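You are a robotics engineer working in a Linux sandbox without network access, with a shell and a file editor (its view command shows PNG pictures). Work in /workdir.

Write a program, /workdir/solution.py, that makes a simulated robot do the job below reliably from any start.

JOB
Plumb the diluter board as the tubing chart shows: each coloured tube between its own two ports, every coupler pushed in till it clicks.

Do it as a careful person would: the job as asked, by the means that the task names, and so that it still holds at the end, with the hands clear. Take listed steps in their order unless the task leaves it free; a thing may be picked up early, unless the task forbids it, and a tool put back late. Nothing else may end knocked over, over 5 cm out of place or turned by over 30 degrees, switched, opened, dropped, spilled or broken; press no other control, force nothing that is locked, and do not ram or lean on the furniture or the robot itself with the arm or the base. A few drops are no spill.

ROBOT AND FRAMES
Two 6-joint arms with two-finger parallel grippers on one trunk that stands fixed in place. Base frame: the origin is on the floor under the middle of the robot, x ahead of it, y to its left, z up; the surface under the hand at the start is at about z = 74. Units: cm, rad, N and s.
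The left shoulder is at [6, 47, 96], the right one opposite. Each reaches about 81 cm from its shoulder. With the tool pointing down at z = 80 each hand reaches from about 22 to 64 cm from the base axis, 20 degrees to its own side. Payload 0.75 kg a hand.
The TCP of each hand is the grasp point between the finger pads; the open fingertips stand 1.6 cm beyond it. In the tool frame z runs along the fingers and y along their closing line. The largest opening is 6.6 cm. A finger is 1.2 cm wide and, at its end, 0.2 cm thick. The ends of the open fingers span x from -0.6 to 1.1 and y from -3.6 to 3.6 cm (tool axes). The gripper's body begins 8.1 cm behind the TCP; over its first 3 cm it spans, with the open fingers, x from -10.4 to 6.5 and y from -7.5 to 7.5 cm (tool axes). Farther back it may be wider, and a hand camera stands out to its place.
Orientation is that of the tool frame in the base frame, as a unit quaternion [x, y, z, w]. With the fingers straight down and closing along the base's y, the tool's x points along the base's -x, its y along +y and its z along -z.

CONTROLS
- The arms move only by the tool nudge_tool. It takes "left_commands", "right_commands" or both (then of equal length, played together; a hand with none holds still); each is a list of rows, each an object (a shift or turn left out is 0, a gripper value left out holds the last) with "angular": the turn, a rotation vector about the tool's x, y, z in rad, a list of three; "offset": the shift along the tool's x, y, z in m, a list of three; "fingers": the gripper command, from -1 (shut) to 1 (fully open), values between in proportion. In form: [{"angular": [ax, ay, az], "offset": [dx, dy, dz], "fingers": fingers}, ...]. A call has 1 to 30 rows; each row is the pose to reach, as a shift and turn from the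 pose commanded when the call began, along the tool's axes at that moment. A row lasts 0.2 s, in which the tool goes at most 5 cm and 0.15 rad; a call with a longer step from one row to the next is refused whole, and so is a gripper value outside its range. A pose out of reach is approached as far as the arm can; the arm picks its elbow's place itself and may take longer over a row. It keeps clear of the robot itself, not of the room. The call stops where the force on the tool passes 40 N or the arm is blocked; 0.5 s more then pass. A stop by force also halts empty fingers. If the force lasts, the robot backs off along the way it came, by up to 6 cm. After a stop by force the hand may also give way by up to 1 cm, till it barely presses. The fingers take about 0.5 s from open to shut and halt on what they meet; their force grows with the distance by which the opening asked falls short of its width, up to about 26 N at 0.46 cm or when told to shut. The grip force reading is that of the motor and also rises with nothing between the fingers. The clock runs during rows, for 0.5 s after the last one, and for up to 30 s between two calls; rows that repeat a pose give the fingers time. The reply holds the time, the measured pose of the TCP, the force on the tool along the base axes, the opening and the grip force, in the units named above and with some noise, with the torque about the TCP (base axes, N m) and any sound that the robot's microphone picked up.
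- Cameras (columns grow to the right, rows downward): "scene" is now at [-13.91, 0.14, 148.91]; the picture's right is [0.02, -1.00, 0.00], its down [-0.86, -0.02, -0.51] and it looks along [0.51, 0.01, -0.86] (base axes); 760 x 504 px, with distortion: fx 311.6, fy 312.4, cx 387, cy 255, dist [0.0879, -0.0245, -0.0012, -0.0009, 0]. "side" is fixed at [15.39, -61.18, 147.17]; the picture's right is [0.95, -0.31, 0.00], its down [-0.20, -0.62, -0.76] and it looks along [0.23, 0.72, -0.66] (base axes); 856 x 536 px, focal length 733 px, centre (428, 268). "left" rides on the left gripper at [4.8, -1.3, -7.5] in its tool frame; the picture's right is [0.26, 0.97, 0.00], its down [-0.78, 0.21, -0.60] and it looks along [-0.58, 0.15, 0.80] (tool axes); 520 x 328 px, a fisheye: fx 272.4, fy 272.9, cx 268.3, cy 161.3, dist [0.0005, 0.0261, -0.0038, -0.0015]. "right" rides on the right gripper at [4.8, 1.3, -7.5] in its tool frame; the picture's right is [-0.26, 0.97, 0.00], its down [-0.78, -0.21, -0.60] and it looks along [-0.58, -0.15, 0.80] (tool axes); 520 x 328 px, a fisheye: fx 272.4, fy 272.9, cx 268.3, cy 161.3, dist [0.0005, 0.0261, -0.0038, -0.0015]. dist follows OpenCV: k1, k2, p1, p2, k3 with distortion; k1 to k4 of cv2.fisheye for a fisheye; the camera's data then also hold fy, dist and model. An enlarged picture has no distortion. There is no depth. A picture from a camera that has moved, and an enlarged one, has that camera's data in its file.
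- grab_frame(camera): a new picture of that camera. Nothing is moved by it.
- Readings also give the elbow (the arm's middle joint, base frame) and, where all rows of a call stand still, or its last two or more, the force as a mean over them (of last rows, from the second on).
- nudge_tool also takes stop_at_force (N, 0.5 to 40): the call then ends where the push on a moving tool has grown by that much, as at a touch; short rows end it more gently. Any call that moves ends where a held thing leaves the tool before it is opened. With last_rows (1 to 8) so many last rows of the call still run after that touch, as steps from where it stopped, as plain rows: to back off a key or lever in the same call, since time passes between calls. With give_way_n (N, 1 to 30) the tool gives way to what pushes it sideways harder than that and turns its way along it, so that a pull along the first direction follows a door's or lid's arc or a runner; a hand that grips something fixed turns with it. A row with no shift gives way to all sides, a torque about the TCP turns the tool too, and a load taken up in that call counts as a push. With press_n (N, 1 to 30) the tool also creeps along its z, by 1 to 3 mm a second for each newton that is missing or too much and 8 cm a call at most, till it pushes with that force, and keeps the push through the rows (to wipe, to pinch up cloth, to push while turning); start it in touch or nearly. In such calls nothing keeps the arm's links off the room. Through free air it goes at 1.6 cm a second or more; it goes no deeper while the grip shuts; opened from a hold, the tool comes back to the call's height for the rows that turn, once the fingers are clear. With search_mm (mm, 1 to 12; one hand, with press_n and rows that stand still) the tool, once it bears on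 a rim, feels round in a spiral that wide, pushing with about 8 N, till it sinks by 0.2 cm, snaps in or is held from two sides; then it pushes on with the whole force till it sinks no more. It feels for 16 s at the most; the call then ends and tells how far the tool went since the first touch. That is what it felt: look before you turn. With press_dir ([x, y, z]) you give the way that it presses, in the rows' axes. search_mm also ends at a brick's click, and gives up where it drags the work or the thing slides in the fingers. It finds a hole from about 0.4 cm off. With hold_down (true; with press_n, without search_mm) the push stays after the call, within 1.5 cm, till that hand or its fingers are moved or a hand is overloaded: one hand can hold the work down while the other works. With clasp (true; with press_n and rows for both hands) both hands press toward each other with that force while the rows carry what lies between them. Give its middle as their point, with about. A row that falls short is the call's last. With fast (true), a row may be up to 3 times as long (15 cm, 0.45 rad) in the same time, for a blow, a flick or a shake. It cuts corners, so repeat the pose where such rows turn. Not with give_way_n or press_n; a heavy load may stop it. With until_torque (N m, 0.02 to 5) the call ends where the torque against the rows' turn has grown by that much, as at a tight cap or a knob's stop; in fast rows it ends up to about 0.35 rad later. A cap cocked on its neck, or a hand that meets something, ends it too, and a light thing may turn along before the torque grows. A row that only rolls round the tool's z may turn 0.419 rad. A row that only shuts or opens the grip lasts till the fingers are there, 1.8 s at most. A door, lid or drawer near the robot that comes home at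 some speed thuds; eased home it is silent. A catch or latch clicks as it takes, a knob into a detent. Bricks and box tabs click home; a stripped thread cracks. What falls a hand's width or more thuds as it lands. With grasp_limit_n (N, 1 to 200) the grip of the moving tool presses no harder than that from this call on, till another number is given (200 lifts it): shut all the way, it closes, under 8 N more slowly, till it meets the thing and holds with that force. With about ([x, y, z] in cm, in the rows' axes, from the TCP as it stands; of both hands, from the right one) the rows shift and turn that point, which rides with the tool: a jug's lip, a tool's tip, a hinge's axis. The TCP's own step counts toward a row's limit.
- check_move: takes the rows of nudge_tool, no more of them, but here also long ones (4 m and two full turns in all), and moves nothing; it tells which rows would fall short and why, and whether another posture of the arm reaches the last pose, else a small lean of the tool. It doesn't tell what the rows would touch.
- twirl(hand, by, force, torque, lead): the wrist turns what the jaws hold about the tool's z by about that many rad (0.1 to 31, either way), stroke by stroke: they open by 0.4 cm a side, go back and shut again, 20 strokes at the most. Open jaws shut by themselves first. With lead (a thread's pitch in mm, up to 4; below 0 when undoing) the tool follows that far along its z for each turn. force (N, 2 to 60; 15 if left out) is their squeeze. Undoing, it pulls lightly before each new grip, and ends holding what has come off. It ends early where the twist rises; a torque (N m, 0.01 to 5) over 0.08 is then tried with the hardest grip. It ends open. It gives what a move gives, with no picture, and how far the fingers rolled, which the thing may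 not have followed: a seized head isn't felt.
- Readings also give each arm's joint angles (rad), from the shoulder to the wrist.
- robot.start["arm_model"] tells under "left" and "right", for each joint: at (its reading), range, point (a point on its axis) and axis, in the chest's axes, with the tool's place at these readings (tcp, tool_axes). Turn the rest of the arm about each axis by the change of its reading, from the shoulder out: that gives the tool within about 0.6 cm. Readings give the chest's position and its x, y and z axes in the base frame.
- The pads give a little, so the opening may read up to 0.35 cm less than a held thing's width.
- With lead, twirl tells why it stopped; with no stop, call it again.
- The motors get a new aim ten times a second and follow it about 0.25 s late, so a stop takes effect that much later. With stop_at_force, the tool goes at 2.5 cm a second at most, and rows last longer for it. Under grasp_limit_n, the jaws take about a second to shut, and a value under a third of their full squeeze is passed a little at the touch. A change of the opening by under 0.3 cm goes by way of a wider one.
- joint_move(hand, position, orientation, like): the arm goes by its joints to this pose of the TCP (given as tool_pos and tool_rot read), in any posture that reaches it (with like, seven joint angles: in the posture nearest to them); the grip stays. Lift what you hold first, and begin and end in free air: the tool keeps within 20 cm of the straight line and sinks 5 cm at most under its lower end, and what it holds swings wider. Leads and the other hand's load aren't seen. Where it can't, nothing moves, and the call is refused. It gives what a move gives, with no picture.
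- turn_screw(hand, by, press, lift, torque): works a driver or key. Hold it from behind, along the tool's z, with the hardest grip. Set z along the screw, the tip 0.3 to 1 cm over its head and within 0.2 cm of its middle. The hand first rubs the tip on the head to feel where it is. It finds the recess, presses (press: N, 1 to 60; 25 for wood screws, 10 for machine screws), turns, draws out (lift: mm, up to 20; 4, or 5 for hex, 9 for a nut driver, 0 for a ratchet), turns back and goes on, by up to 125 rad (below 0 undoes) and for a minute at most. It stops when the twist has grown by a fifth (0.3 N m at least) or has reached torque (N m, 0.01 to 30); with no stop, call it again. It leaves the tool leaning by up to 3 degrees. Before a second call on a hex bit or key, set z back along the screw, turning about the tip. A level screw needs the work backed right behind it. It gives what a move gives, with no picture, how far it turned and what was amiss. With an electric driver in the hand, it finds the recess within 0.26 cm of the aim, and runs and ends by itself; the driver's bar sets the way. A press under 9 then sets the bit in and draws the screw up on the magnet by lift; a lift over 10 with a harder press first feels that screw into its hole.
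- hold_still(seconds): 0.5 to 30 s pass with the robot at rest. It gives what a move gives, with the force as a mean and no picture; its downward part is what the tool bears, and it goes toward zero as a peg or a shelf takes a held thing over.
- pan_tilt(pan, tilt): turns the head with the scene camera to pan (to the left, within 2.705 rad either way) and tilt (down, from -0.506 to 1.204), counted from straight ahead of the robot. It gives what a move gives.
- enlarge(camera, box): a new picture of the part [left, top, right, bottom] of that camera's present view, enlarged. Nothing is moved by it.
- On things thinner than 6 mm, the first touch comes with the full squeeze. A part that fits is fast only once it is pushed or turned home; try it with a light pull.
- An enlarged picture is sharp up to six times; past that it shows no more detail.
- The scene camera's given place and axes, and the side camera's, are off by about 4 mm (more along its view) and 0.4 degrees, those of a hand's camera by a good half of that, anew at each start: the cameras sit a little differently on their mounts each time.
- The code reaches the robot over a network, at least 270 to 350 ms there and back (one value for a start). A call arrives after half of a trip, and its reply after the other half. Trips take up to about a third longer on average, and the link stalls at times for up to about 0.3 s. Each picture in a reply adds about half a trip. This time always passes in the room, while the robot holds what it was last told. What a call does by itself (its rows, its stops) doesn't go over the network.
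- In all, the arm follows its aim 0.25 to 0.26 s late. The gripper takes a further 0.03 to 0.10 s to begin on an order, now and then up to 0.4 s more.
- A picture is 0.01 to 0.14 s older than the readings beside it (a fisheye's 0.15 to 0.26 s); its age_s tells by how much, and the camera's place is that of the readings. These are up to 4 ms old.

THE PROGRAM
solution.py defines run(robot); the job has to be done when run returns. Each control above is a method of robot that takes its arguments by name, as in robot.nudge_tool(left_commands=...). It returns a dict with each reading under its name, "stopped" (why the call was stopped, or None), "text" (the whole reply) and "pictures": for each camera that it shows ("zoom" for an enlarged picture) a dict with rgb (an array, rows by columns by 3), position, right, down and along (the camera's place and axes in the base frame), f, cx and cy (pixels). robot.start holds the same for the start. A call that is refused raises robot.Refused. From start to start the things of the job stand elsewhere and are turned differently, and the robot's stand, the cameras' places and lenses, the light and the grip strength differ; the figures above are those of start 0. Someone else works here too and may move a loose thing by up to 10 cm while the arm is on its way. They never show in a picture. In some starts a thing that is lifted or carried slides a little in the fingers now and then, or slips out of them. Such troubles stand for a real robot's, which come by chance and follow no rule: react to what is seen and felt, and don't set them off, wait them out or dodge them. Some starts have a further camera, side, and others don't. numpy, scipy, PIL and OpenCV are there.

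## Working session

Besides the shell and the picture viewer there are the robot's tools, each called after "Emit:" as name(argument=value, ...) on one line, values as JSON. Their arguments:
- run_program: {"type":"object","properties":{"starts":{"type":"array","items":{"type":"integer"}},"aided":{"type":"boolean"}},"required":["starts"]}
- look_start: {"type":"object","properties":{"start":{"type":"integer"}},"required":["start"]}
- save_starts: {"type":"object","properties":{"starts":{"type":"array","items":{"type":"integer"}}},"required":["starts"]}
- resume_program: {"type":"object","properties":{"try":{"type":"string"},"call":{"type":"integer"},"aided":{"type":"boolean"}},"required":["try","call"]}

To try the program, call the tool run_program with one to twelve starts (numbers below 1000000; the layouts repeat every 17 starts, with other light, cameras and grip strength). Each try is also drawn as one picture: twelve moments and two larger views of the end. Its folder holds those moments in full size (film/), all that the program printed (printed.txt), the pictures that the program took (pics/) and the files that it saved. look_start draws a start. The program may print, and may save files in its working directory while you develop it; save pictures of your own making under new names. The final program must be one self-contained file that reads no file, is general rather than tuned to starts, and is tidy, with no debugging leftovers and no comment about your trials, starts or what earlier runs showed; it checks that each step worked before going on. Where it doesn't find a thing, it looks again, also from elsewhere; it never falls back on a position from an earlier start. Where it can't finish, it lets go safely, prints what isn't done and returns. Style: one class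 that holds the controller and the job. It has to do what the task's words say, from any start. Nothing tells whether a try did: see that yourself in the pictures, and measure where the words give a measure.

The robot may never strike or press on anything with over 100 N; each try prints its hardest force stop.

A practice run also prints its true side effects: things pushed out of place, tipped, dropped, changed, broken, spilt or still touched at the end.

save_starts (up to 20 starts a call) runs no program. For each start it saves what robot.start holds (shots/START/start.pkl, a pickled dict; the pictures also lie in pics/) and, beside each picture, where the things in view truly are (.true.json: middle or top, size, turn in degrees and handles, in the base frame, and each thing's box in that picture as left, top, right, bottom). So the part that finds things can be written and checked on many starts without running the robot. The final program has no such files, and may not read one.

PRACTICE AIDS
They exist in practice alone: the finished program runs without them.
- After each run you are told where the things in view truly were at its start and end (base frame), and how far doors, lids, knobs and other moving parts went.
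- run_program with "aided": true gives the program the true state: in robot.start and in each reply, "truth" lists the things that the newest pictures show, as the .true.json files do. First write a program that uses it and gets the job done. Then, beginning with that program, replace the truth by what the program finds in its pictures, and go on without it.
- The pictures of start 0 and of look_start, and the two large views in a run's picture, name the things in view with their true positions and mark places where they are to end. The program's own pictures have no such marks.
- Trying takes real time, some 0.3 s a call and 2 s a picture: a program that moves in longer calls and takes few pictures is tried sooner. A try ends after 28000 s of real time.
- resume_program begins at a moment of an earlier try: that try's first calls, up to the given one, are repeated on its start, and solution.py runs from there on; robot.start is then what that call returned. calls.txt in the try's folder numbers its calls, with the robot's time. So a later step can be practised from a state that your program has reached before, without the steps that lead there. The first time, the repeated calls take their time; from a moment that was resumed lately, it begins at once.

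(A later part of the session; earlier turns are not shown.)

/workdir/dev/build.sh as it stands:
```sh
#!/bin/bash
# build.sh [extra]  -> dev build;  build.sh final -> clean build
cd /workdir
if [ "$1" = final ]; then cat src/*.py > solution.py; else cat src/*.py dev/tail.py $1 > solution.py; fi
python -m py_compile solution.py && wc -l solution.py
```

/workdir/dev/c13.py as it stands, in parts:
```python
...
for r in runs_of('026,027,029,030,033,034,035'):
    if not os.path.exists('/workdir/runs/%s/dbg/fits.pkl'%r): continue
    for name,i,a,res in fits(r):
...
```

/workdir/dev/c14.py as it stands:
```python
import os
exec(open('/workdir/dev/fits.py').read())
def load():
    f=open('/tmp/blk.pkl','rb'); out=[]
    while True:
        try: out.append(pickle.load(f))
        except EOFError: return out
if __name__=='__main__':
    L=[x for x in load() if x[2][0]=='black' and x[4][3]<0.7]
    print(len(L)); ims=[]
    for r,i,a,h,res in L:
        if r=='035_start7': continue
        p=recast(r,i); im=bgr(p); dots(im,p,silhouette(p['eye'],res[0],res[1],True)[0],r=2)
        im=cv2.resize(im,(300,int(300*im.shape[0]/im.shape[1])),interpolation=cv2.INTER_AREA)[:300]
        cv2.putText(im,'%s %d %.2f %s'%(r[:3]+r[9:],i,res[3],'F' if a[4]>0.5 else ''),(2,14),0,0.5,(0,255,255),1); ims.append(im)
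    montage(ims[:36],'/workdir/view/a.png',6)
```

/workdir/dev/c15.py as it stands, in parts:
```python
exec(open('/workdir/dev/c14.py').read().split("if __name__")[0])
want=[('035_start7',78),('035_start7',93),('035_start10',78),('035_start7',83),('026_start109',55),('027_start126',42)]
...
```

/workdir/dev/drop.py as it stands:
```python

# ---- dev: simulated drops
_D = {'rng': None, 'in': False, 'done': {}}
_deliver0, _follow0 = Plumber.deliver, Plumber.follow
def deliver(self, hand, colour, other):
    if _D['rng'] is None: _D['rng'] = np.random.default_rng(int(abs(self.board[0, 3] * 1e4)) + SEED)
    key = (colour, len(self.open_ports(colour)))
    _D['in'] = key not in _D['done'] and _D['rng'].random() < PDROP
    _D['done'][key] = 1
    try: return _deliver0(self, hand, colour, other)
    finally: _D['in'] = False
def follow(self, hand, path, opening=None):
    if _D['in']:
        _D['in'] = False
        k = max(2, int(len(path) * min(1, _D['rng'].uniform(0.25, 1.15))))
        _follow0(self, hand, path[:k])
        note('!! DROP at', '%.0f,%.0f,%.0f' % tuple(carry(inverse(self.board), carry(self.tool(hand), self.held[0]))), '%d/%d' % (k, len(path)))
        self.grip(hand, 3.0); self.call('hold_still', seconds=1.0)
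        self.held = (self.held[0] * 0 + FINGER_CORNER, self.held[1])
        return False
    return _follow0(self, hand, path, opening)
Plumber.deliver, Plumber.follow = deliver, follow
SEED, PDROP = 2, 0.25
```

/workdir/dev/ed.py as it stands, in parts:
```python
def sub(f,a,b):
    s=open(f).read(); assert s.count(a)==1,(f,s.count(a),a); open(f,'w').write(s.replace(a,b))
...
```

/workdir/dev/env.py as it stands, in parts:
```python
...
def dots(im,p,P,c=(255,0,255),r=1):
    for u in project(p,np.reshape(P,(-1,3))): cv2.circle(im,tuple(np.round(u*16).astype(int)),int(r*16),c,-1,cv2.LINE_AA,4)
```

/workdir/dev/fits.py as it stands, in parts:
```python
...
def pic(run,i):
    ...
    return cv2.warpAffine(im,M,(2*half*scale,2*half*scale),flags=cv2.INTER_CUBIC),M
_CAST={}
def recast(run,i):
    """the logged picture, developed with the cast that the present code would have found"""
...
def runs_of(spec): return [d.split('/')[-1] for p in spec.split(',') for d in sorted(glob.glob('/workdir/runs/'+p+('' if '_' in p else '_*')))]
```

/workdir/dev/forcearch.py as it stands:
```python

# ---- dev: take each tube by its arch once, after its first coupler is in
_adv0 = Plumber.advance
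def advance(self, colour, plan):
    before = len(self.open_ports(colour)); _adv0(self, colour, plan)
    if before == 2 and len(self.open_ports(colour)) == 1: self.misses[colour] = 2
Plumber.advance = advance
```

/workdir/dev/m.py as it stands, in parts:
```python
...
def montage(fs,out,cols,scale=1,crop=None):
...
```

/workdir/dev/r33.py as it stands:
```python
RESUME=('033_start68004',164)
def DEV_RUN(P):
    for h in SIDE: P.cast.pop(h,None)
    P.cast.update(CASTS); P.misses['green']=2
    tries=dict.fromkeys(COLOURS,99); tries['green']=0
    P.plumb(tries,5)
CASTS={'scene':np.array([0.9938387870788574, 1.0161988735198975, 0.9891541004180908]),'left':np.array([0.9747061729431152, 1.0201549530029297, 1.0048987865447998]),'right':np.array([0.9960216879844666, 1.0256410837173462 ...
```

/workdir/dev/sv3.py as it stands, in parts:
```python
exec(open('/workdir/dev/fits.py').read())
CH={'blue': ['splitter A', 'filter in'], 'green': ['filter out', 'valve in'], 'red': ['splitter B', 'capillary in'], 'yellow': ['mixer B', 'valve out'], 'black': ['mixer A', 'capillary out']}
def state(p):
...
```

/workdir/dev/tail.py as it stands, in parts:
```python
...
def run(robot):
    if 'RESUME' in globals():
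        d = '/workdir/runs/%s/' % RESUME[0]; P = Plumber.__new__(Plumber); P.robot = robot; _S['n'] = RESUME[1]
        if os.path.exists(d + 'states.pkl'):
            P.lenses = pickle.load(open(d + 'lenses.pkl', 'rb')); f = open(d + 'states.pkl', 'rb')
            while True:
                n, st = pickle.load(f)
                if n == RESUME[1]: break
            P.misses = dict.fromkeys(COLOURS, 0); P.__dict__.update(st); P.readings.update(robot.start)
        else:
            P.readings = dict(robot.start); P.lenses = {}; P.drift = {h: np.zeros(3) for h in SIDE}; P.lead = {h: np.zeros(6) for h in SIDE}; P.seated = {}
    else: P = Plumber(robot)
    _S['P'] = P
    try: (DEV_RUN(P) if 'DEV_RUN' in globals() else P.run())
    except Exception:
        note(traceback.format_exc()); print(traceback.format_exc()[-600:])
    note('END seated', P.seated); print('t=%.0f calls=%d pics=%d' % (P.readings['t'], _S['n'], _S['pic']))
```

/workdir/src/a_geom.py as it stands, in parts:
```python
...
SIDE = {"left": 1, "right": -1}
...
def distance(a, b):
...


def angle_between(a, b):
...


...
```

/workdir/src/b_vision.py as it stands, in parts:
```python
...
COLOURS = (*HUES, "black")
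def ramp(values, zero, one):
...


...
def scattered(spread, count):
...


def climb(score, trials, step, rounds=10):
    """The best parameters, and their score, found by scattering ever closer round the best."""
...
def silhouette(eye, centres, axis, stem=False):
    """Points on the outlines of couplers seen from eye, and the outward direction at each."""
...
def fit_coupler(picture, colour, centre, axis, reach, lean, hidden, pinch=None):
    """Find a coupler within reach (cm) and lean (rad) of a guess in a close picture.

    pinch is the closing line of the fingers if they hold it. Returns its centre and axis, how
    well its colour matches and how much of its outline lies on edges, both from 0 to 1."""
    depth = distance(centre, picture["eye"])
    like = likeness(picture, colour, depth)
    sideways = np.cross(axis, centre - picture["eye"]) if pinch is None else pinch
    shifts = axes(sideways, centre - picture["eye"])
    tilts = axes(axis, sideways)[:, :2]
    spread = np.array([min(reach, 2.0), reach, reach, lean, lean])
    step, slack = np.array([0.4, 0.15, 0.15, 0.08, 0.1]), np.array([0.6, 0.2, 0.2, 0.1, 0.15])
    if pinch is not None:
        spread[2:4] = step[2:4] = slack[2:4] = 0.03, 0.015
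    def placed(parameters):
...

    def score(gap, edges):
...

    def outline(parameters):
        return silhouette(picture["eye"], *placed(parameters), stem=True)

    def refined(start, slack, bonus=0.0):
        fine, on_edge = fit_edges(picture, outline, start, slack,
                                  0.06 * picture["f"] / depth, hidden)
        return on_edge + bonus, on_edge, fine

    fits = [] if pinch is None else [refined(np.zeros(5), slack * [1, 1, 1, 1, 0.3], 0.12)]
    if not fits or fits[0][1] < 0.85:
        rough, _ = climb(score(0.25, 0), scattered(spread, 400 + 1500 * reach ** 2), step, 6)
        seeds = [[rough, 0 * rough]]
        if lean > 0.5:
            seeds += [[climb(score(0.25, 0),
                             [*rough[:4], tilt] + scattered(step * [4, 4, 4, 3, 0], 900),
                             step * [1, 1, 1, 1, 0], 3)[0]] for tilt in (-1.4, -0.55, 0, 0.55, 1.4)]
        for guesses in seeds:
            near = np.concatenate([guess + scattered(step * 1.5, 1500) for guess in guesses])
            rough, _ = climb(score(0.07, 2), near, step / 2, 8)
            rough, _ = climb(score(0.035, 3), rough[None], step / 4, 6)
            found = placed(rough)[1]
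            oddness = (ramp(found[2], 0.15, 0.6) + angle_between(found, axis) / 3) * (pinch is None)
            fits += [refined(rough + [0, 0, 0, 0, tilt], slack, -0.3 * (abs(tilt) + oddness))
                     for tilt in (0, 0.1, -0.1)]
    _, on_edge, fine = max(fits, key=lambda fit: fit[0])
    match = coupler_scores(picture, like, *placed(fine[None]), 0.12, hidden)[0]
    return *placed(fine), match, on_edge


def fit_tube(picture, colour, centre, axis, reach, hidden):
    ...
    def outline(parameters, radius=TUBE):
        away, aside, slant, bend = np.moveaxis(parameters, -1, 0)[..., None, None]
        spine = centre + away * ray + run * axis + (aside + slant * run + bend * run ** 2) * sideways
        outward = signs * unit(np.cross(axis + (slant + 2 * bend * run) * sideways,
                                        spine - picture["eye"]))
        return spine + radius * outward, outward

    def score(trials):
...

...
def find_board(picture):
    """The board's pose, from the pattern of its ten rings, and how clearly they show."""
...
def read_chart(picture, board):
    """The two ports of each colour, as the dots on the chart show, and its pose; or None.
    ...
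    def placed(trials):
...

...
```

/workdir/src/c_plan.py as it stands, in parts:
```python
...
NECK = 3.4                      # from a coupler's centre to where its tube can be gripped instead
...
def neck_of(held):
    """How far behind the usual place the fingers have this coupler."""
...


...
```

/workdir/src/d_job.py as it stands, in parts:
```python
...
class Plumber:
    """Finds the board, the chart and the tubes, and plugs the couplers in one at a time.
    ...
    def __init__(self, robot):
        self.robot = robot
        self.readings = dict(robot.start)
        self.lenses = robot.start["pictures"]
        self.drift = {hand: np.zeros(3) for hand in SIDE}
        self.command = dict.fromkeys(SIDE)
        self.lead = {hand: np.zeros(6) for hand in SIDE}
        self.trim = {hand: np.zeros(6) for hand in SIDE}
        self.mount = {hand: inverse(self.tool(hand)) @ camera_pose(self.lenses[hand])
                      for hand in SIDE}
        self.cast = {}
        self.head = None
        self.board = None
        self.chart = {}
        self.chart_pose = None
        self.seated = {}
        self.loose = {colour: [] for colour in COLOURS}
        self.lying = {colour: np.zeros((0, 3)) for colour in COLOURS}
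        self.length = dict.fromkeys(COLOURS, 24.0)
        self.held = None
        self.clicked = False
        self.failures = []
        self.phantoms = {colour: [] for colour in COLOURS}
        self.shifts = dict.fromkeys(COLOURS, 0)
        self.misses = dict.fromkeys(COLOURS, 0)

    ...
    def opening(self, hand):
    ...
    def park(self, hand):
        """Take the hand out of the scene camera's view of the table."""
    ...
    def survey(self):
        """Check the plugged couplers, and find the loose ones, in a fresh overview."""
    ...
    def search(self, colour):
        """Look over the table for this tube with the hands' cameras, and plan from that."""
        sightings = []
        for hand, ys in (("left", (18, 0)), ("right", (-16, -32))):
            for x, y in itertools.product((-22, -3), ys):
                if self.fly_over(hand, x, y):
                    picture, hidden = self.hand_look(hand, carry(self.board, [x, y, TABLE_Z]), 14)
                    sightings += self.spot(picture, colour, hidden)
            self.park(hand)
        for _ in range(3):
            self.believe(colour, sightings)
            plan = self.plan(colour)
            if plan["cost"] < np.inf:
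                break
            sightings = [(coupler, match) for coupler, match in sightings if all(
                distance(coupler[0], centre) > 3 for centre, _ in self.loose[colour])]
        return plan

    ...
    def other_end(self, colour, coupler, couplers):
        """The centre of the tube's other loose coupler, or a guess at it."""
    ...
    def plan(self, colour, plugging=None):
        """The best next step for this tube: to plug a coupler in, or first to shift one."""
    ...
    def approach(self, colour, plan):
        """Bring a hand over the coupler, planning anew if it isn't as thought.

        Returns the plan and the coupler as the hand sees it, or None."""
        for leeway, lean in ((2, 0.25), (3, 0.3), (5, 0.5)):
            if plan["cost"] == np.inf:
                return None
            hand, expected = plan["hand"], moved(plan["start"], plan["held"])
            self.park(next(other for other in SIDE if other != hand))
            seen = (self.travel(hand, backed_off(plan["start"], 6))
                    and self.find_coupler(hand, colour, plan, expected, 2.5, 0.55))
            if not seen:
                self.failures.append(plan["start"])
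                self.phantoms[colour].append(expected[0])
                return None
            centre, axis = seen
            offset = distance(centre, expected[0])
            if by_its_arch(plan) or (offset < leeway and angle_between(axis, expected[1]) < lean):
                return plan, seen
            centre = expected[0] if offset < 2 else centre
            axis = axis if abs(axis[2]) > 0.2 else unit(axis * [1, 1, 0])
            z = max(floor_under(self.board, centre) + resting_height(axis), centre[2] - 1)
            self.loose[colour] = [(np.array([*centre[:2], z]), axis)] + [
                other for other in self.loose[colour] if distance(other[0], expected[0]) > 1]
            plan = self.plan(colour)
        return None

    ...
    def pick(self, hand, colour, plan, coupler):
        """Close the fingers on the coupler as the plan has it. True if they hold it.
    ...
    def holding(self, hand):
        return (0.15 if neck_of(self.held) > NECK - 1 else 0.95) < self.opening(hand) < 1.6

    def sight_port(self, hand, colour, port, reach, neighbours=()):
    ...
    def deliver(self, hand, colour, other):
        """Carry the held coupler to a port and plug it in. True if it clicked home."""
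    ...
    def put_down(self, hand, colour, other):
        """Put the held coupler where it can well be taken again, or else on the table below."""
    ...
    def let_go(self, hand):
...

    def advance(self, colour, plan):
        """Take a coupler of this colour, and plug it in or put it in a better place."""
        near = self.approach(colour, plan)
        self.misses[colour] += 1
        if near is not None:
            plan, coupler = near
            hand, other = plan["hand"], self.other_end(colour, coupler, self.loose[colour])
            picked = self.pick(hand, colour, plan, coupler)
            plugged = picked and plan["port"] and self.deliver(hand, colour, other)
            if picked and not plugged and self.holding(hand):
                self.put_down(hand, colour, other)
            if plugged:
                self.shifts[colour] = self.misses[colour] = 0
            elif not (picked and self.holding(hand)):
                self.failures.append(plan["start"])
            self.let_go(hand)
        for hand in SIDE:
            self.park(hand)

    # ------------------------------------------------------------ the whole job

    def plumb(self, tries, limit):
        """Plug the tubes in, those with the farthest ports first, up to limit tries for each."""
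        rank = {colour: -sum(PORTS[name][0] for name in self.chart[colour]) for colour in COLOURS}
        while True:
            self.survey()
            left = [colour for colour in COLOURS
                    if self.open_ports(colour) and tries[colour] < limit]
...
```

View /workdir/view/a.png

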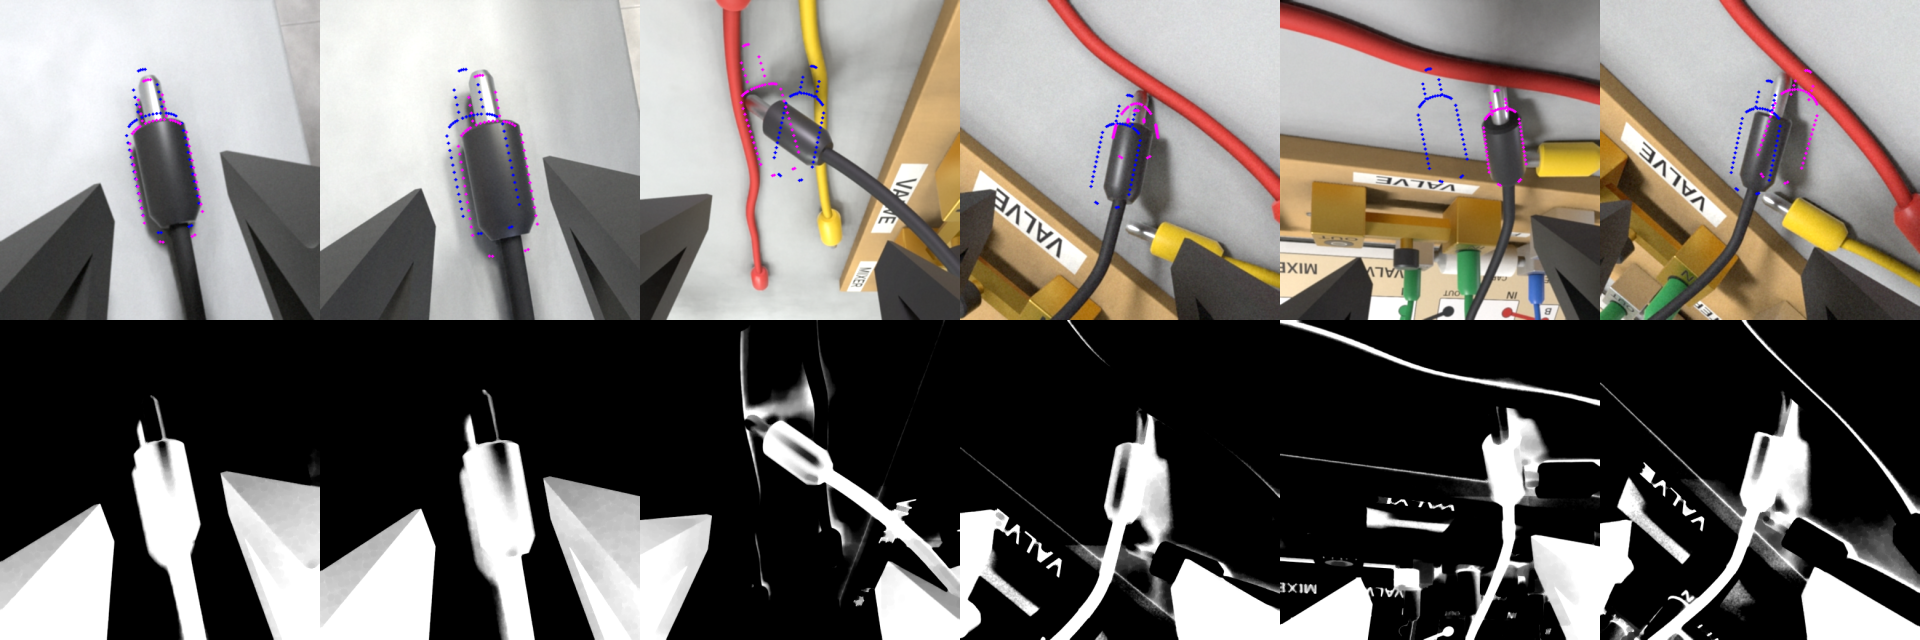

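```bash
cd /workdir; cat > /tmp/e.py <<'EOF'
exec(open('/workdir/dev/ed.py').read())
sub(V,'''    fits = [] if pinch is None else [refined(np.zeros(5), slack * [1, 1, 1, 1, 0.3], 0.12)]
''','''    def polished(guesses):
        near = np.concatenate([guess + scattered(step * 1.5, 1500) for guess in guesses])
        rough, _ = climb(score(0.07, 2), near, step / 2, 8)
        rough, _ = climb(score(0.035, 3), rough[None], step / 4, 6)
        found = placed(rough)[1]
        oddness = (ramp(found[2], 0.15, 0.6) + angle_between(found, axis) / 3) * (pinch is None)
        return [refined(rough + [0, 0, 0, 0, tilt], slack, -0.3 * (abs(tilt) + oddness))
                for tilt in (0, 0.1, -0.1)]

    fits = [] if pinch is None else [refined(np.zeros(5), slack * [1, 1, 1, 1, 0.3], 0.12)]
''')
sub(V,'''        seeds = [[rough, 0 * rough]]
        if lean > 0.5:
            seeds += [[climb(score(0.25, 0),
                             [*rough[:4], tilt] + scattered(step * [4, 4, 4, 3, 0], 900),
                             step * [1, 1, 1, 1, 0], 3)[0]] for tilt in (-1.4, -0.55, 0, 0.55, 1.4)]
        for guesses in seeds:
            near = np.concatenate([guess + scattered(step * 1.5, 1500) for guess in guesses])
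            rough, _ = climb(score(0.07, 2), near, step / 2, 8)
            rough, _ = climb(score(0.035, 3), rough[None], step / 4, 6)
            found = placed(rough)[1]
            oddness = (ramp(found[2], 0.15, 0.6) + angle_between(found, axis) / 3) * (pinch is None)
            fits += [refined(rough + [0, 0, 0, 0, tilt], slack, -0.3 * (abs(tilt) + oddness))
                     for tilt in (0, 0.1, -0.1)]
''','''        fits += polished([rough, 0 * rough])
        for tilt in (-1.4, -0.55, 0, 0.55, 1.4) if lean > 0.5 else ():
            trials = [*rough[:4], tilt] + scattered(step * [4, 4, 4, 3, 0], 900)
            fits += polished([climb(score(0.25, 0), trials, step * [1, 1, 1, 1, 0], 3)[0]])
        if lean > 0.5 and pinch is None and max(fit[1] for fit in fits) < 0.8:
            for swing, tilt in itertools.product(SW, TI):
                trials = [0, *rough[1:3], swing, tilt] + scattered([3, 1.5, 1.5, 0.4, 0.3], NN)
                fits += polished([climb(score(0.12, 3), trials, step, 4)[0]])
''')
EOF
cp src/b_vision.py /tmp/b_vision_before.py; python /tmp/e.py
cat > dev/c16.py <<'EOF'
exec(open('/workdir/dev/c14.py').read().split("if __name__")[0])
from multiprocessing import Pool
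cv2.setNumThreads(1)
SW,TI,NN=eval(sys.argv[1])
L=[x for x in load() if x[2][4]>0.5 and x[4][3]<0.8]
def one(x):
    r,i,a,h,res=x; p=recast(r,i); t0=time.process_time()
    new=fit_coupler(p,*a,cv2.imdecode(h,0).astype(np.float32)/255); dt=time.process_time()-t0
    im=bgr(p); dots(im,p,silhouette(p['eye'],res[0],res[1],True)[0],(255,0,0),r=2); dots(im,p,silhouette(p['eye'],new[0],new[1],True)[0],r=2)
    im=cv2.resize(im,(300,int(300*im.shape[0]/im.shape[1])),interpolation=cv2.INTER_AREA)[:300]
    cv2.putText(im,'%s %d %.2f>%.2f'%(r[:3]+r[9:],i,res[3],new[3]),(2,14),0,0.5,(0,255,255),1)
    t=min((t for t in p['truth'] if t['name']==a[0]+' coupler'),key=lambda t:distance(t['centre'],a[1]),default=None) if p['truth'] else None
    tilt=lambda ax:np.degrees(np.arccos(-ax[2]))
    return im,(r,i,a[0],round(res[3],2),round(new[3],2),round(new[2],2),'d %.1f a %.0f'%(distance(res[0],new[0]),np.degrees(angle_between(res[1],new[1]))),'tilt %.0f>%.0f true %s'%(tilt(res[1]),tilt(new[1]),t and t.get('tilt')),round(dt,1)),distance(res[0],new[0])>0.4 or angle_between(res[1],new[1])>0.15
if __name__=='__main__':
    with Pool(2) as P: R=P.map(one,L,2)
    print(len(R),np.mean([x[1][-1] for x in R]))
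    for im,row,ch in R:
        if ch or row[4]<0.7: print(*row)
    montage([x[0] for x in R if x[2]][:36],'/workdir/view/a.png',6)
EOF
time python dev/c16.py "(-1.2,0,1.2),(-0.6,0,0.6),6000"
```

```text
65 2.9984615384615383
026_start101 42 black 0.7 0.68 0.87 d 0.3 a 17 tilt 68>84 true 90 3.3
026_start101 49 black 0.64 0.93 0.78 d 2.0 a 7 tilt 83>90 true 90 1.0
026_start103 84 red 0.73 0.8 0.92 d 0.2 a 21 tilt 86>107 true 90 1.0
026_start106 64 black 0.75 0.82 0.79 d 0.1 a 9 tilt 81>91 true 90 3.3
027_start113 65 black 0.68 0.84 0.69 d 1.1 a 21 tilt 34>51 true 66 3.1
027_start113 75 yellow 0.7 0.79 0.99 d 0.4 a 28 tilt 67>94 true 90 0.9
027_start116 66 black 0.64 0.98 0.77 d 1.9 a 7 tilt 83>89 true 90 3.1
027_start118 51 black 0.68 0.96 0.83 d 1.4 a 5 tilt 84>89 true 90 3.1
027_start118 58 black 0.73 0.89 0.79 d 1.5 a 4 tilt 80>76 true 90 3.1
027_start118 64 black 0.77 0.89 0.81 d 1.5 a 6 tilt 84>89 true 90 3.1
027_start129 122 red 0.71 0.77 0.92 d 0.1 a 17 tilt 93>110 true 90 3.1
033_start68004 56 green 0.57 0.65 0.78 d 0.2 a 43 tilt 6>37 true 48 3.4
033_start68004 62 green 0.61 0.64 0.93 d 0.1 a 3 tilt 5>8 true 48 3.3
033_start68004 68 green 0.62 0.69 0.78 d 0.2 a 45 tilt 8>37 true 48 3.2
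033_start68004 72 green 0.36 0.54 0.17 d 0.5 a 57 tilt 58>33 true 48 3.2
033_start68004 73 green 0.4 0.54 0.62 d 1.5 a 63 tilt 11>55 true 48 3.3
033_start68004 80 green 0.29 0.46 0.48 d 2.2 a 70 tilt 51>28 true 48 3.4
033_start68004 81 green 0.39 0.66 -0.08 d 3.9 a 74 tilt 39>36 true 48 3.1
033_start68004 85 green 0.67 0.67 0.59 d 0.0 a 2 tilt 28>26 true 48 3.1
033_start68004 88 black 0.75 0.8 0.74 d 1.6 a 4 tilt 83>79 true 90 3.5
033_start68004 176 green 0.5 0.43 0.38 d 0.7 a 39 tilt 35>7 true 48 3.4
033_start68004 177 green 0.48 0.54 0.51 d 0.7 a 3 tilt 48>45 true 48 3.1
033_start68004 179 green 0.46 0.56 0.72 d 0.2 a 17 tilt 29>46 true 48 3.1
033_start68004 180 green 0.57 0.57 0.74 d 3.4 a 76 tilt 47>32 true 48 3.2
033_start68004 185 green 0.48 0.45 0.68 d 0.5 a 15 tilt 35>20 true 56 3.1
033_start68004 186 green 0.52 0.52 0.66 d 0.0 a 0 tilt 27>28 true 56 3.2
033_start68004 193 green 0.41 0.45 0.51 d 0.6 a 20 tilt 33>15 true 51 3.1
033_start68004 194 green 0.46 0.43 0.63 d 0.5 a 46 tilt 61>16 true 51 3.1
033_start68004 196 green 0.45 0.46 0.25 d 7.7 a 17 tilt 37>53 true 51 3.1
033_start68004 197 green 0.57 0.57 0.67 d 0.1 a 0 tilt 42>42 true 51 3.3
033_start68004 198 green 0.52 0.55 0.52 d 0.9 a 4 tilt 36>36 true 51 3.3
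033_start68004 199 green 0.32 0.41 0.29 d 0.2 a 62 tilt 57>45 true 51 3.1
033_start68004 200 green 0.34 0.39 -0.14 d 1.7 a 101 tilt 34>76 true 51 3.3
033_start68004 202 green 0.55 0.52 0.35 d 3.9 a 46 tilt 42>13 true 51 3.4
033_start68004 203 green 0.46 0.5 0.35 d 5.0 a 39 tilt 46>13 true 51 3.8
034_start68004 7 green 0.58 0.54 0.46 d 0.1 a 0 tilt 57>57 true 48 3.5
034_start68004 8 green 0.36 0.52 0.33 d 3.2 a 88 tilt 61>66 true 48 3.3
034_start68004 9 green 0.38 0.61 0.26 d 1.2 a 45 tilt 46>87 true 48 3.5
035_start10 78 black 0.54 0.98 0.93 d 2.0 a 43 tilt 41>46 true 48 3.3
035_start10 79 black 0.54 0.98 0.93 d 0.6 a 43 tilt 33>46 true 48 3.4
035_start10 80 black 0.71 0.91 0.64 d 2.2 a 3 tilt 50>47 true 48 3.3
035_start68004 67 black 0.73 0.79 0.75 d 1.6 a 7 tilt 83>76 true 90 3.3
035_start68004 71 black 0.75 0.89 0.78 d 1.7 a 1 tilt 86>86 true 90 3.3
035_start7 78 black 0.57 0.89 0.57 d 0.8 a 56 tilt 18>57 true 61 3.4
035_start7 82 black 0.57 0.93 0.61 d 1.0 a 57 tilt 16>56 true 61 3.2
035_start7 83 black 0.64 0.64 0.66 d 0.0 a 0 tilt 17>17 true 61 3.3
035_start7 93 black 0.52 0.93 0.64 d 2.5 a 39 tilt 19>55 true 61 3.4
035_start7 94 black 0.54 0.88 0.63 d 2.1 a 41 tilt 17>51 true 61 3.4
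035_start7 97 black 0.54 0.84 0.56 d 0.8 a 58 tilt 17>60 true 61 3.3
035_start7 98 black 0.68 0.66 0.67 d 0.4 a 59 tilt 55>12 true 61 3.4
035_start7 109 black 0.52 0.84 0.57 d 0.9 a 56 tilt 17>60 true 61 3.5
035_start7 110 black 0.66 0.66 0.71 d 0.0 a 0 tilt 27>27 true 61 3.5
035_start7 115 black 0.46 0.84 0.58 d 2.5 a 32 tilt 83>60 true 61 3.4
035_start7 116 black 0.5 0.84 0.59 d 2.7 a 33 tilt 86>61 true 61 3.5
real	1m40.282s
user	3m12.040s
sys	0m6.382s
```

View /workdir/view/a.png

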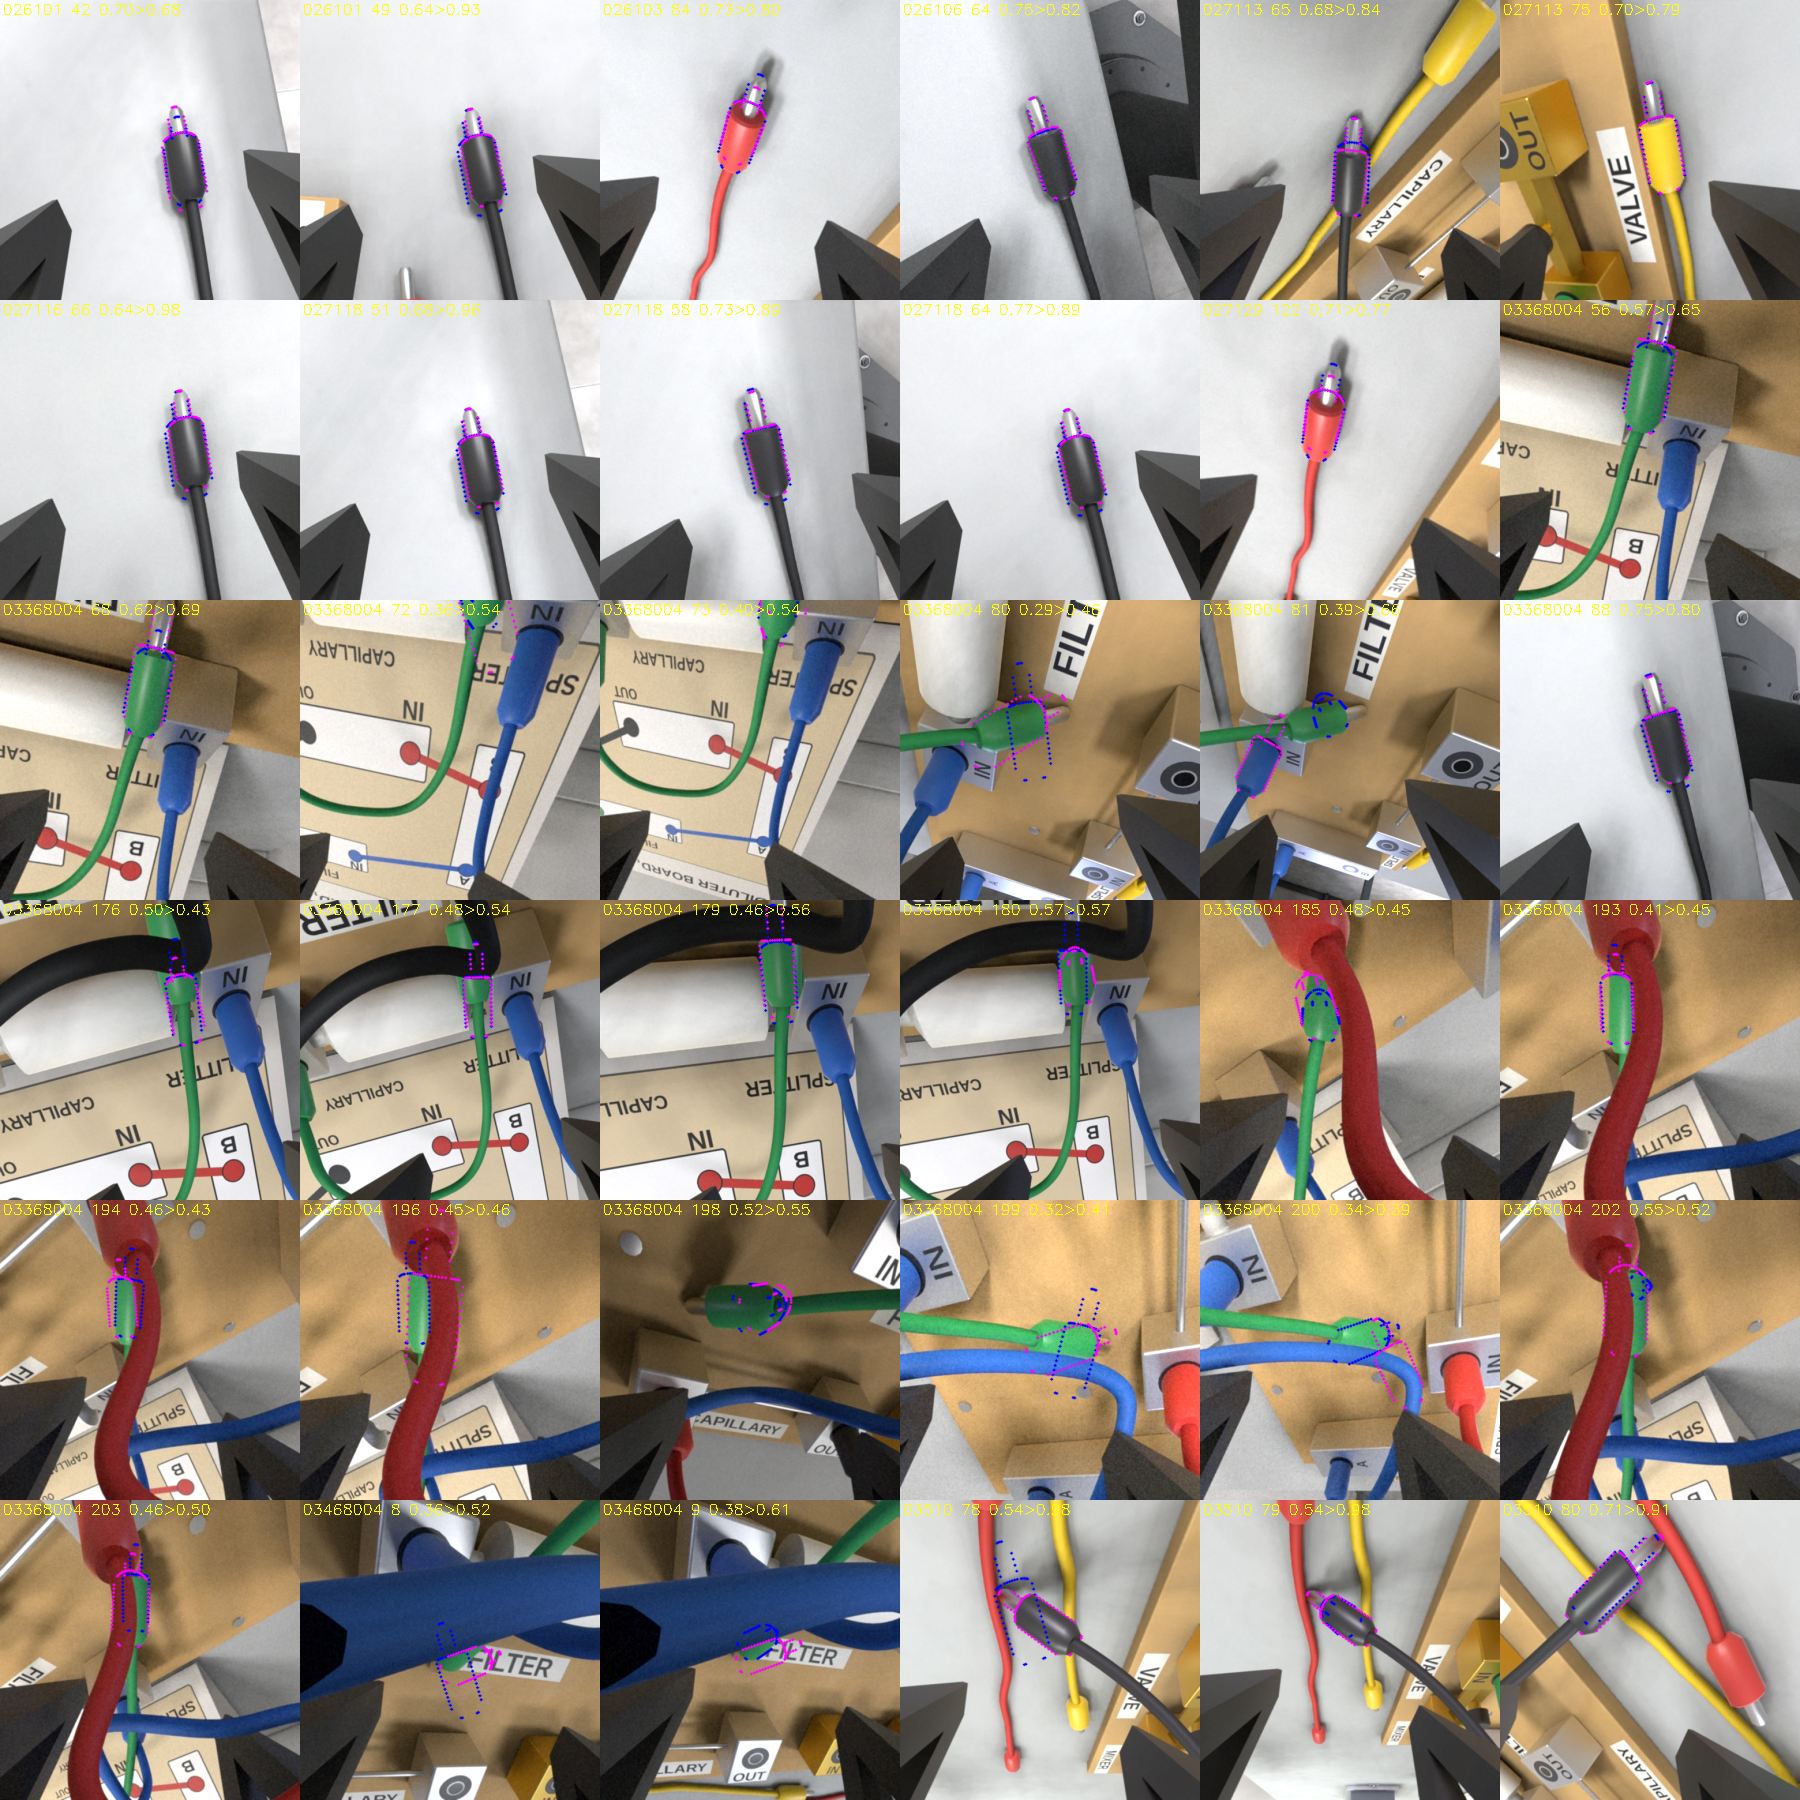

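```bash
cd /workdir; cat > /tmp/e.py <<'EOF'
exec(open('/workdir/dev/ed.py').read())
sub(V,"itertools.product(SW, TI):","itertools.product((-1.2, 0, 1.2), (-0.6, 0, 0.6)):")
sub(V,"0.4, 0.3], NN)","0.4, 0.3], 6000)")
sub(V,'''    pinch is the closing line of the fingers if they hold it. Returns its centre and axis, how
    well its colour matches and how much of its outline lies on edges, both from 0 to 1."""''','''    pinch is the closing line of the fingers if they hold it. Returns its centre and axis, how
    well its colour matches and how much of its outline lies on edges, both from 0 to 1.
    Colour leads the search; where that fits badly, as beside a shadow, edges lead a wider one."""''')
sub(V,'''        spine = centre + away * ray + run * axis + (aside + slant * run + bend * run ** 2) * sideways
''','''        spine = centre + away * ray + run * axis + (aside + (slant + bend * run) * run) * sideways
''')
sub(J,'''        Returns the plan and the coupler as the hand sees it, or None."""
        for leeway, lean in ((2, 0.25), (3, 0.3), (5, 0.5)):
            if plan["cost"] == np.inf:
                return None
''','''        Returns the plans that were begun, and the coupler as the hand sees it or None."""
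        begun = []
        for leeway, lean in ((2, 0.25), (3, 0.3), (5, 0.5)):
            if plan["cost"] == np.inf:
                break
            begun.append(plan)
''')
sub(J,'''                self.failures.append(plan["start"])
                self.phantoms[colour].append(expected[0])
                return None
''','''                self.phantoms[colour].append(expected[0])
                break
''')
sub(J,"                return plan, seen\n","                return begun, seen\n")
sub(J,'''            plan = self.plan(colour)
        return None
''','''            plan = self.plan(colour)
        return begun, None
''')
s=open(J).read(); a=s.index('    def advance(self'); b=s.index('    # ------------------------------------------------------------ the whole job')
s=s[:a]+'''    def handle(self, colour, plan, coupler):
        """Pick the coupler up and do with it as planned. True if the fingers had it to the end."""
        hand, other = plan["hand"], self.other_end(colour, coupler, self.loose[colour])
        picked = self.pick(hand, colour, plan, coupler)
        plugged = picked and plan["port"] and self.deliver(hand, colour, other)
        if plugged:
            self.shifts[colour] = self.stalls[colour] = 0
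        elif picked and self.holding(hand):
            self.put_down(hand, colour, other)
        kept = plugged or (picked and self.holding(hand))
        self.let_go(hand)
        return kept

    def advance(self, colour, plan):
        """Take a coupler of this colour, and plug it in or put it in a better place."""
        self.stalls[colour] += 1
        plans, coupler = self.approach(colour, plan)
        if not (coupler and self.handle(colour, plans[-1], coupler)):
            self.failures += [begun["start"] for begun in plans]
        for hand in SIDE:
            self.park(hand)

'''+s[b:]
s=s.replace('self.misses','self.stalls')
open(J,'w').write(s)
sub(J,'''        return (0.15 if neck_of(self.held) > NECK - 1 else 0.95) < self.opening(hand) < 1.6
''','''        """Whether the fingers are as far apart as what they should hold is thick."""
        neck = neck_of(self.held)
        least, most = 0.95 if neck < NECK - 1 else 0.15, 1.6 if neck < NECK + 2 else 0.7
        return least < self.opening(hand) < most
''')
EOF
python /tmp/e.py; sed -i 's/misses/stalls/g' dev/forcearch.py dev/r33.py; sed -i 's/P.misses/P.stalls/' dev/tail.py; grep -n "misses\|stalls" src/d_job.py; cat dev/sv8.py; sed -n 1,60p dev/sv7.py
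```

```text
44:        self.stalls = dict.fromkeys(COLOURS, 0)
790:        misses = 0
796:            if (misses > 1 or self.crowding(hand, [final], HELD_WIDTH, []) == np.inf
800:            in_hand, seen = self.sight_port(hand, colour, port, 0.6 + misses)
802:                misses += 1
881:            self.shifts[colour] = self.stalls[colour] = 0
890:        self.stalls[colour] += 1
914:            stuck = self.stalls[colour] % 3 == 2 or plan["cost"] > STUCK_COST
exec(open('/workdir/dev/sv3.py').read().split("if __name__")[0])
class R: pass
k,n=int(sys.argv[1]),int(sys.argv[2]); t0=time.time(); N=0; low=[]
for run,i in pickle.load(open('/workdir/dev/overviews.pkl','rb'))[k::n]:
    p=pic(run,i); seated,loose=state(p); r=R(); r.start=pickle.load(open('/workdir/shots/0/start.pkl','rb'))
    P=Plumber(r); P.chart=CH; P.board=p['board']; P.seated=dict(seated); P.scene_look=lambda *a:p; P.survey(); N+=1
    if P.seated!=seated: print(run,i,'UNSEATED',set(seated)-set(P.seated))
    for name,col in seated.items():
        seat=P.port(name,SEATED_Z); low.append(sample(likeness(p,col,distance(seat,p['eye'])),project(p, seat + 0.9 * UP + scattered([0.4, 0.4, 0.6], 100))[None]).mean())
    for col in COLOURS:
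        d=[min([distance(c,t) for t in loose[col]],default=99) for c,_ in P.loose[col]]
        if len(d)!=len(loose[col]) or max(d,default=0)>1.5: print(run,i,col,np.array(d),len(loose[col]),[carry(inverse(P.board),c).round(0) for c,_ in P.loose[col]],[carry(inverse(P.board),c).round(0) for c in loose[col]])
print((time.time()-t0)/N,np.sort(low)[:8])
exec(open('/workdir/dev/sv3.py').read().split("if __name__")[0])
ims=[]
for a in sys.argv[1:]:
    run,i,col=a.split(':'); p=pic(run,int(i)); seated,loose=state(p); B=p['board']
    depth = distance(B[:3, 3] + TABLE_Z * UP, p["eye"]) - 6
    table = cover(p, [carry(B, list(itertools.product((-33, 11), (-42, 29), [TABLE_Z])))])
    fittings = cover(p, [carry(B, [*place, z] + circle(1.1, 12)) for place in (*PORT_XY, KNOB) for z in (PORT_Z, 79)])
    an=[carry(B,[*PORTS[n],SEATED_Z]) for n in seated if seated[n]==col]; an=an[0] if an else None
    like=likeness(p,col,depth)*table
    if col=='black': like=like*(1-fittings)
    im=bgr(p); l3=np.dstack([(like*255).astype(np.uint8)]*3)
    for px in thick_spots(like, 0.7 * p["f"] / depth, 16):
        (c,ax),m=resting_coupler(p,like,B,px,an)
        if m>0.45 or min(distance(project(p,c),project(p,t)) for t in loose[col])<20:
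            dots(l3,p,silhouette(p['eye'],c,ax,True)[0]); cv2.putText(l3,'%.2f %.2f'%(m,end_score(p,like,c,ax)),tuple(project(p,c).astype(int)+[5,-15]),0,0.6,(0,255,255),2)
    ims+=[cv2.resize(x[120:660,:1000],None,fx=0.72,fy=0.72,interpolation=cv2.INTER_AREA) for x in (im,l3)]
montage(ims,'/workdir/view/a.png',2)
```

```bash
cd /workdir; sed -n 1,25p dev/sv3.py | cut -c1-220; cat > dev/c17.py <<'EOF'
import os
exec(open('/workdir/dev/sv3.py').read().split("if __name__")[0])
src=open('/workdir/dev/fits.py').read(); exec(src[src.index('_CAST={}'):])
from multiprocessing import Pool
cv2.setNumThreads(1)
class R: pass
def first(run):
    try:
        a,b=recast(run,1),recast(run,2)
    except Exception as e: return None
    if a['eye'][2]<140 or b['eye'][2]<140 or b['board'] is not None: return None
    board,m=find_board(a); ch=read_chart(b,board); old=pic(run,3)['board']
    return run,round(m,2),round(distance(board[:3,3],old[:3,3]),2),ch and {k:sorted(v) for k,v in ch[0].items()}=={k:sorted(v) for k,v in CH.items()}
def sv(x):
    run,i=x; out=[]
    for p in (pic(run,i),recast(run,i)):
        seated,loose=state(p); r=R(); r.start=pickle.load(open('/workdir/shots/0/start.pkl','rb'))
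        P=Plumber(r); P.chart=CH; P.board=p['board']; P.chart_pose=CP[run]; P.seated=dict(seated); P.scene_look=lambda *a:p; P.survey(); bad=[]
        if P.seated!=seated: bad.append('UNSEATED')
        for col in COLOURS:
            d=[min([distance(c,t) for t in loose[col]],default=99) for c,_ in P.loose[col]]
            if len(d)!=len(loose[col]) or max(d,default=0)>1.5: bad.append(col)
        out.append(bad)
    return run,i,out
if __name__=='__main__':
    runs=runs_of('019,020,026,027,029,030,033,035')
    with Pool(2) as Q: A=[x for x in Q.map(first,runs) if x]
    print(len(A),'min match',min(x[1] for x in A),'max shift',max(x[2] for x in A),'chart bad',[x for x in A if not x[3]])
    O=pickle.load(open('/workdir/dev/overviews.pkl','rb')); CP={}
    for run in {r for r,i in O}:
        try: b=pic(run,2); CP[run]=read_chart(b,pic(run,3)['board'])[1]
        except Exception: pass
    O=[x for x in O if x[0] in CP]; print(len(O)); O=O[::max(1,len(O)//200)]
    with Pool(2) as Q: B_=Q.map(sv,O,4)
    print(len(B_),sum(bool(x[2][0]) for x in B_),sum(bool(x[2][1]) for x in B_))
    for x in B_:
        if x[2][0]!=x[2][1]: print(x)
EOF
timeout 560 python dev/c17.py
```

```text
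exec(open('/workdir/dev/fits.py').read())
CH={'blue': ['splitter A', 'filter in'], 'green': ['filter out', 'valve in'], 'red': ['splitter B', 'capillary in'], 'yellow': ['mixer B', 'valve out'], 'black': ['mixer A', 'capillary out']}
def state(p):
    B=p['board']; seated={}; loose={c:[] for c in COLOURS}
    for t in p['truth']:
        if 'coupler' not in t['name']: continue
        col=t['name'].split()[0]; c=np.array(t['centre'])
        n=[n for n in PORTS if distance(carry(B,[*PORTS[n],78.75]),c)<1.2]
        if n: seated[n[0]]=col
        else: loose[col].append(c)
    return seated,loose
if __name__=='__main__':
  for run,i in pickle.load(open('/workdir/dev/overviews.pkl','rb')):
    if not run.startswith('015'): continue
    p=pic(run,i); seated,loose=state(p); B=p['board']
    depth = distance(B[:3, 3] + TABLE_Z * UP, p["eye"]) - 6
    table = cover(p, [carry(B, list(itertools.product((-33, 11), (-42, 29), [TABLE_Z])))])
    fittings = cover(p, [carry(B, [*place, z] + circle(1.1, 12)) for place in (*PORT_XY, KNOB) for z in (PORT_Z, 79)])
    for col in sys.argv[1].split(','):
        if not loose[col]: continue
        an=[carry(B,[*PORTS[n],SEATED_Z]) for n in seated if seated[n]==col]; an=an[0] if an else None
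        like=likeness(p,col,depth)*table
        if col=='black': like=like*(1-fittings)
        s=[]
        for px in thick_spots(like, 0.7 * p["f"] / depth, 16):
7 min match 0.55 max shift 0.02 chart bad []
85
85 5 5
```

```bash
cd /workdir; python - <<'EOF'
exec(open('/workdir/dev/c17.py').read().split("if __name__=='__main__':\n    runs")[0])
import os
for run in runs_of('019,020,026,027,029,030,033,035')[::6]:
    print(run,len(os.listdir('/workdir/runs/%s/dbg'%run)) if os.path.exists('/workdir/runs/%s/dbg'%run) else None,end=' ')
    try:
        a,b=recast(run,1),recast(run,2); print(a['eye'],b['eye'],b['board'] is None)
    except Exception as e: print(repr(e)[:100])
EOF
df -h /workdir | tail -1
```

```text
019_start11 251 [-12.81  -0.01 150.29] [-12.81  -0.01 150.29] False
019_start4 355 [-12.8   -0.   150.29] [-12.8   -0.   150.29] False
020_start13 259 [-12.8  -0.  150.3] [-12.8  -0.  150.3] False
026_start102 201 [-12.8   0.  150.3] [-12.8   0.  150.3] False
026_start108 215 [-12.79  -0.   150.31] [-12.79  -0.   150.31] False
027_start114 251 [-12.79   0.   150.31] [-12.79   0.   150.31] False
027_start124 319 [-12.8   -0.01 150.29] [-12.8   -0.01 150.29] False
029_start173205 None FileNotFoundError(2, 'No such file or directory')
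029_start223607 None FileNotFoundError(2, 'No such file or directory')
033_start68004 419 [-12.8    0.02 150.3 ] [-12.8    0.02 150.3 ] True
/dev/vda        252G   13G   69G  16% /
```

```bash
cd /workdir; sed -i "s/ or b\['board'\] is not None: return None/: return None/" dev/c17.py; python - <<'EOF'
exec(open('/workdir/dev/c17.py').read().split("if __name__=='__main__':\n    runs")[0])
A=[x for x in map(first,runs_of('018,019,020,026,027,030,033,035')) if x]
print(len(A),'min match',min(x[1] for x in A),'max shift',max(x[2] for x in A),'chart bad',[x for x in A if not x[3]])
EOF
cat > dev/c18.py <<'EOF'
# survey with the old and the new cast on the newer logged overviews
exec(open('/workdir/dev/c17.py').read().split("if __name__=='__main__':\n    runs")[0])
import re
O=[];CP={}
for run in runs_of('020,026,027,030,033'):
    tr=open('/workdir/runs/%s/trace.txt'%run).read()
    if 'true-seen [' not in tr: continue
    CP[run]=read_chart(pic(run,2),pic(run,3)['board'])[1]
    O+=[(run,i) for i in sorted({int(x) for x in re.findall(r'seen \w+ pic(\d+)',tr)})]
print(len(O)); O=O[::2]
with Pool(2) as Q: B_=Q.map(sv,O,4)
print(len(B_),sum(bool(x[2][0]) for x in B_),sum(bool(x[2][1]) for x in B_))
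for x in B_:
    if x[2][0]!=x[2][1]: print(x)
EOF
timeout 500 python dev/c18.py
```

```text
48 min match 0.55 max shift 0.02 chart bad []
570
285 28 29
('020_start4', 210, [[], ['red']])
('020_start7', 17, [['blue', 'green', 'yellow', 'black'], ['blue', 'green', 'red', 'yellow', 'black']])
```

```bash
cd /workdir; sed -i 's/^SEED, PDROP = .*/SEED, PDROP = 3, 0.35/' dev/drop.py; dev/build.sh dev/drop.py; awk 'length>100{print FILENAME": "FNR}' src/*.py; mkdir -p src_v11; cp src/* src_v11/
```

```text
2028 solution.py
```

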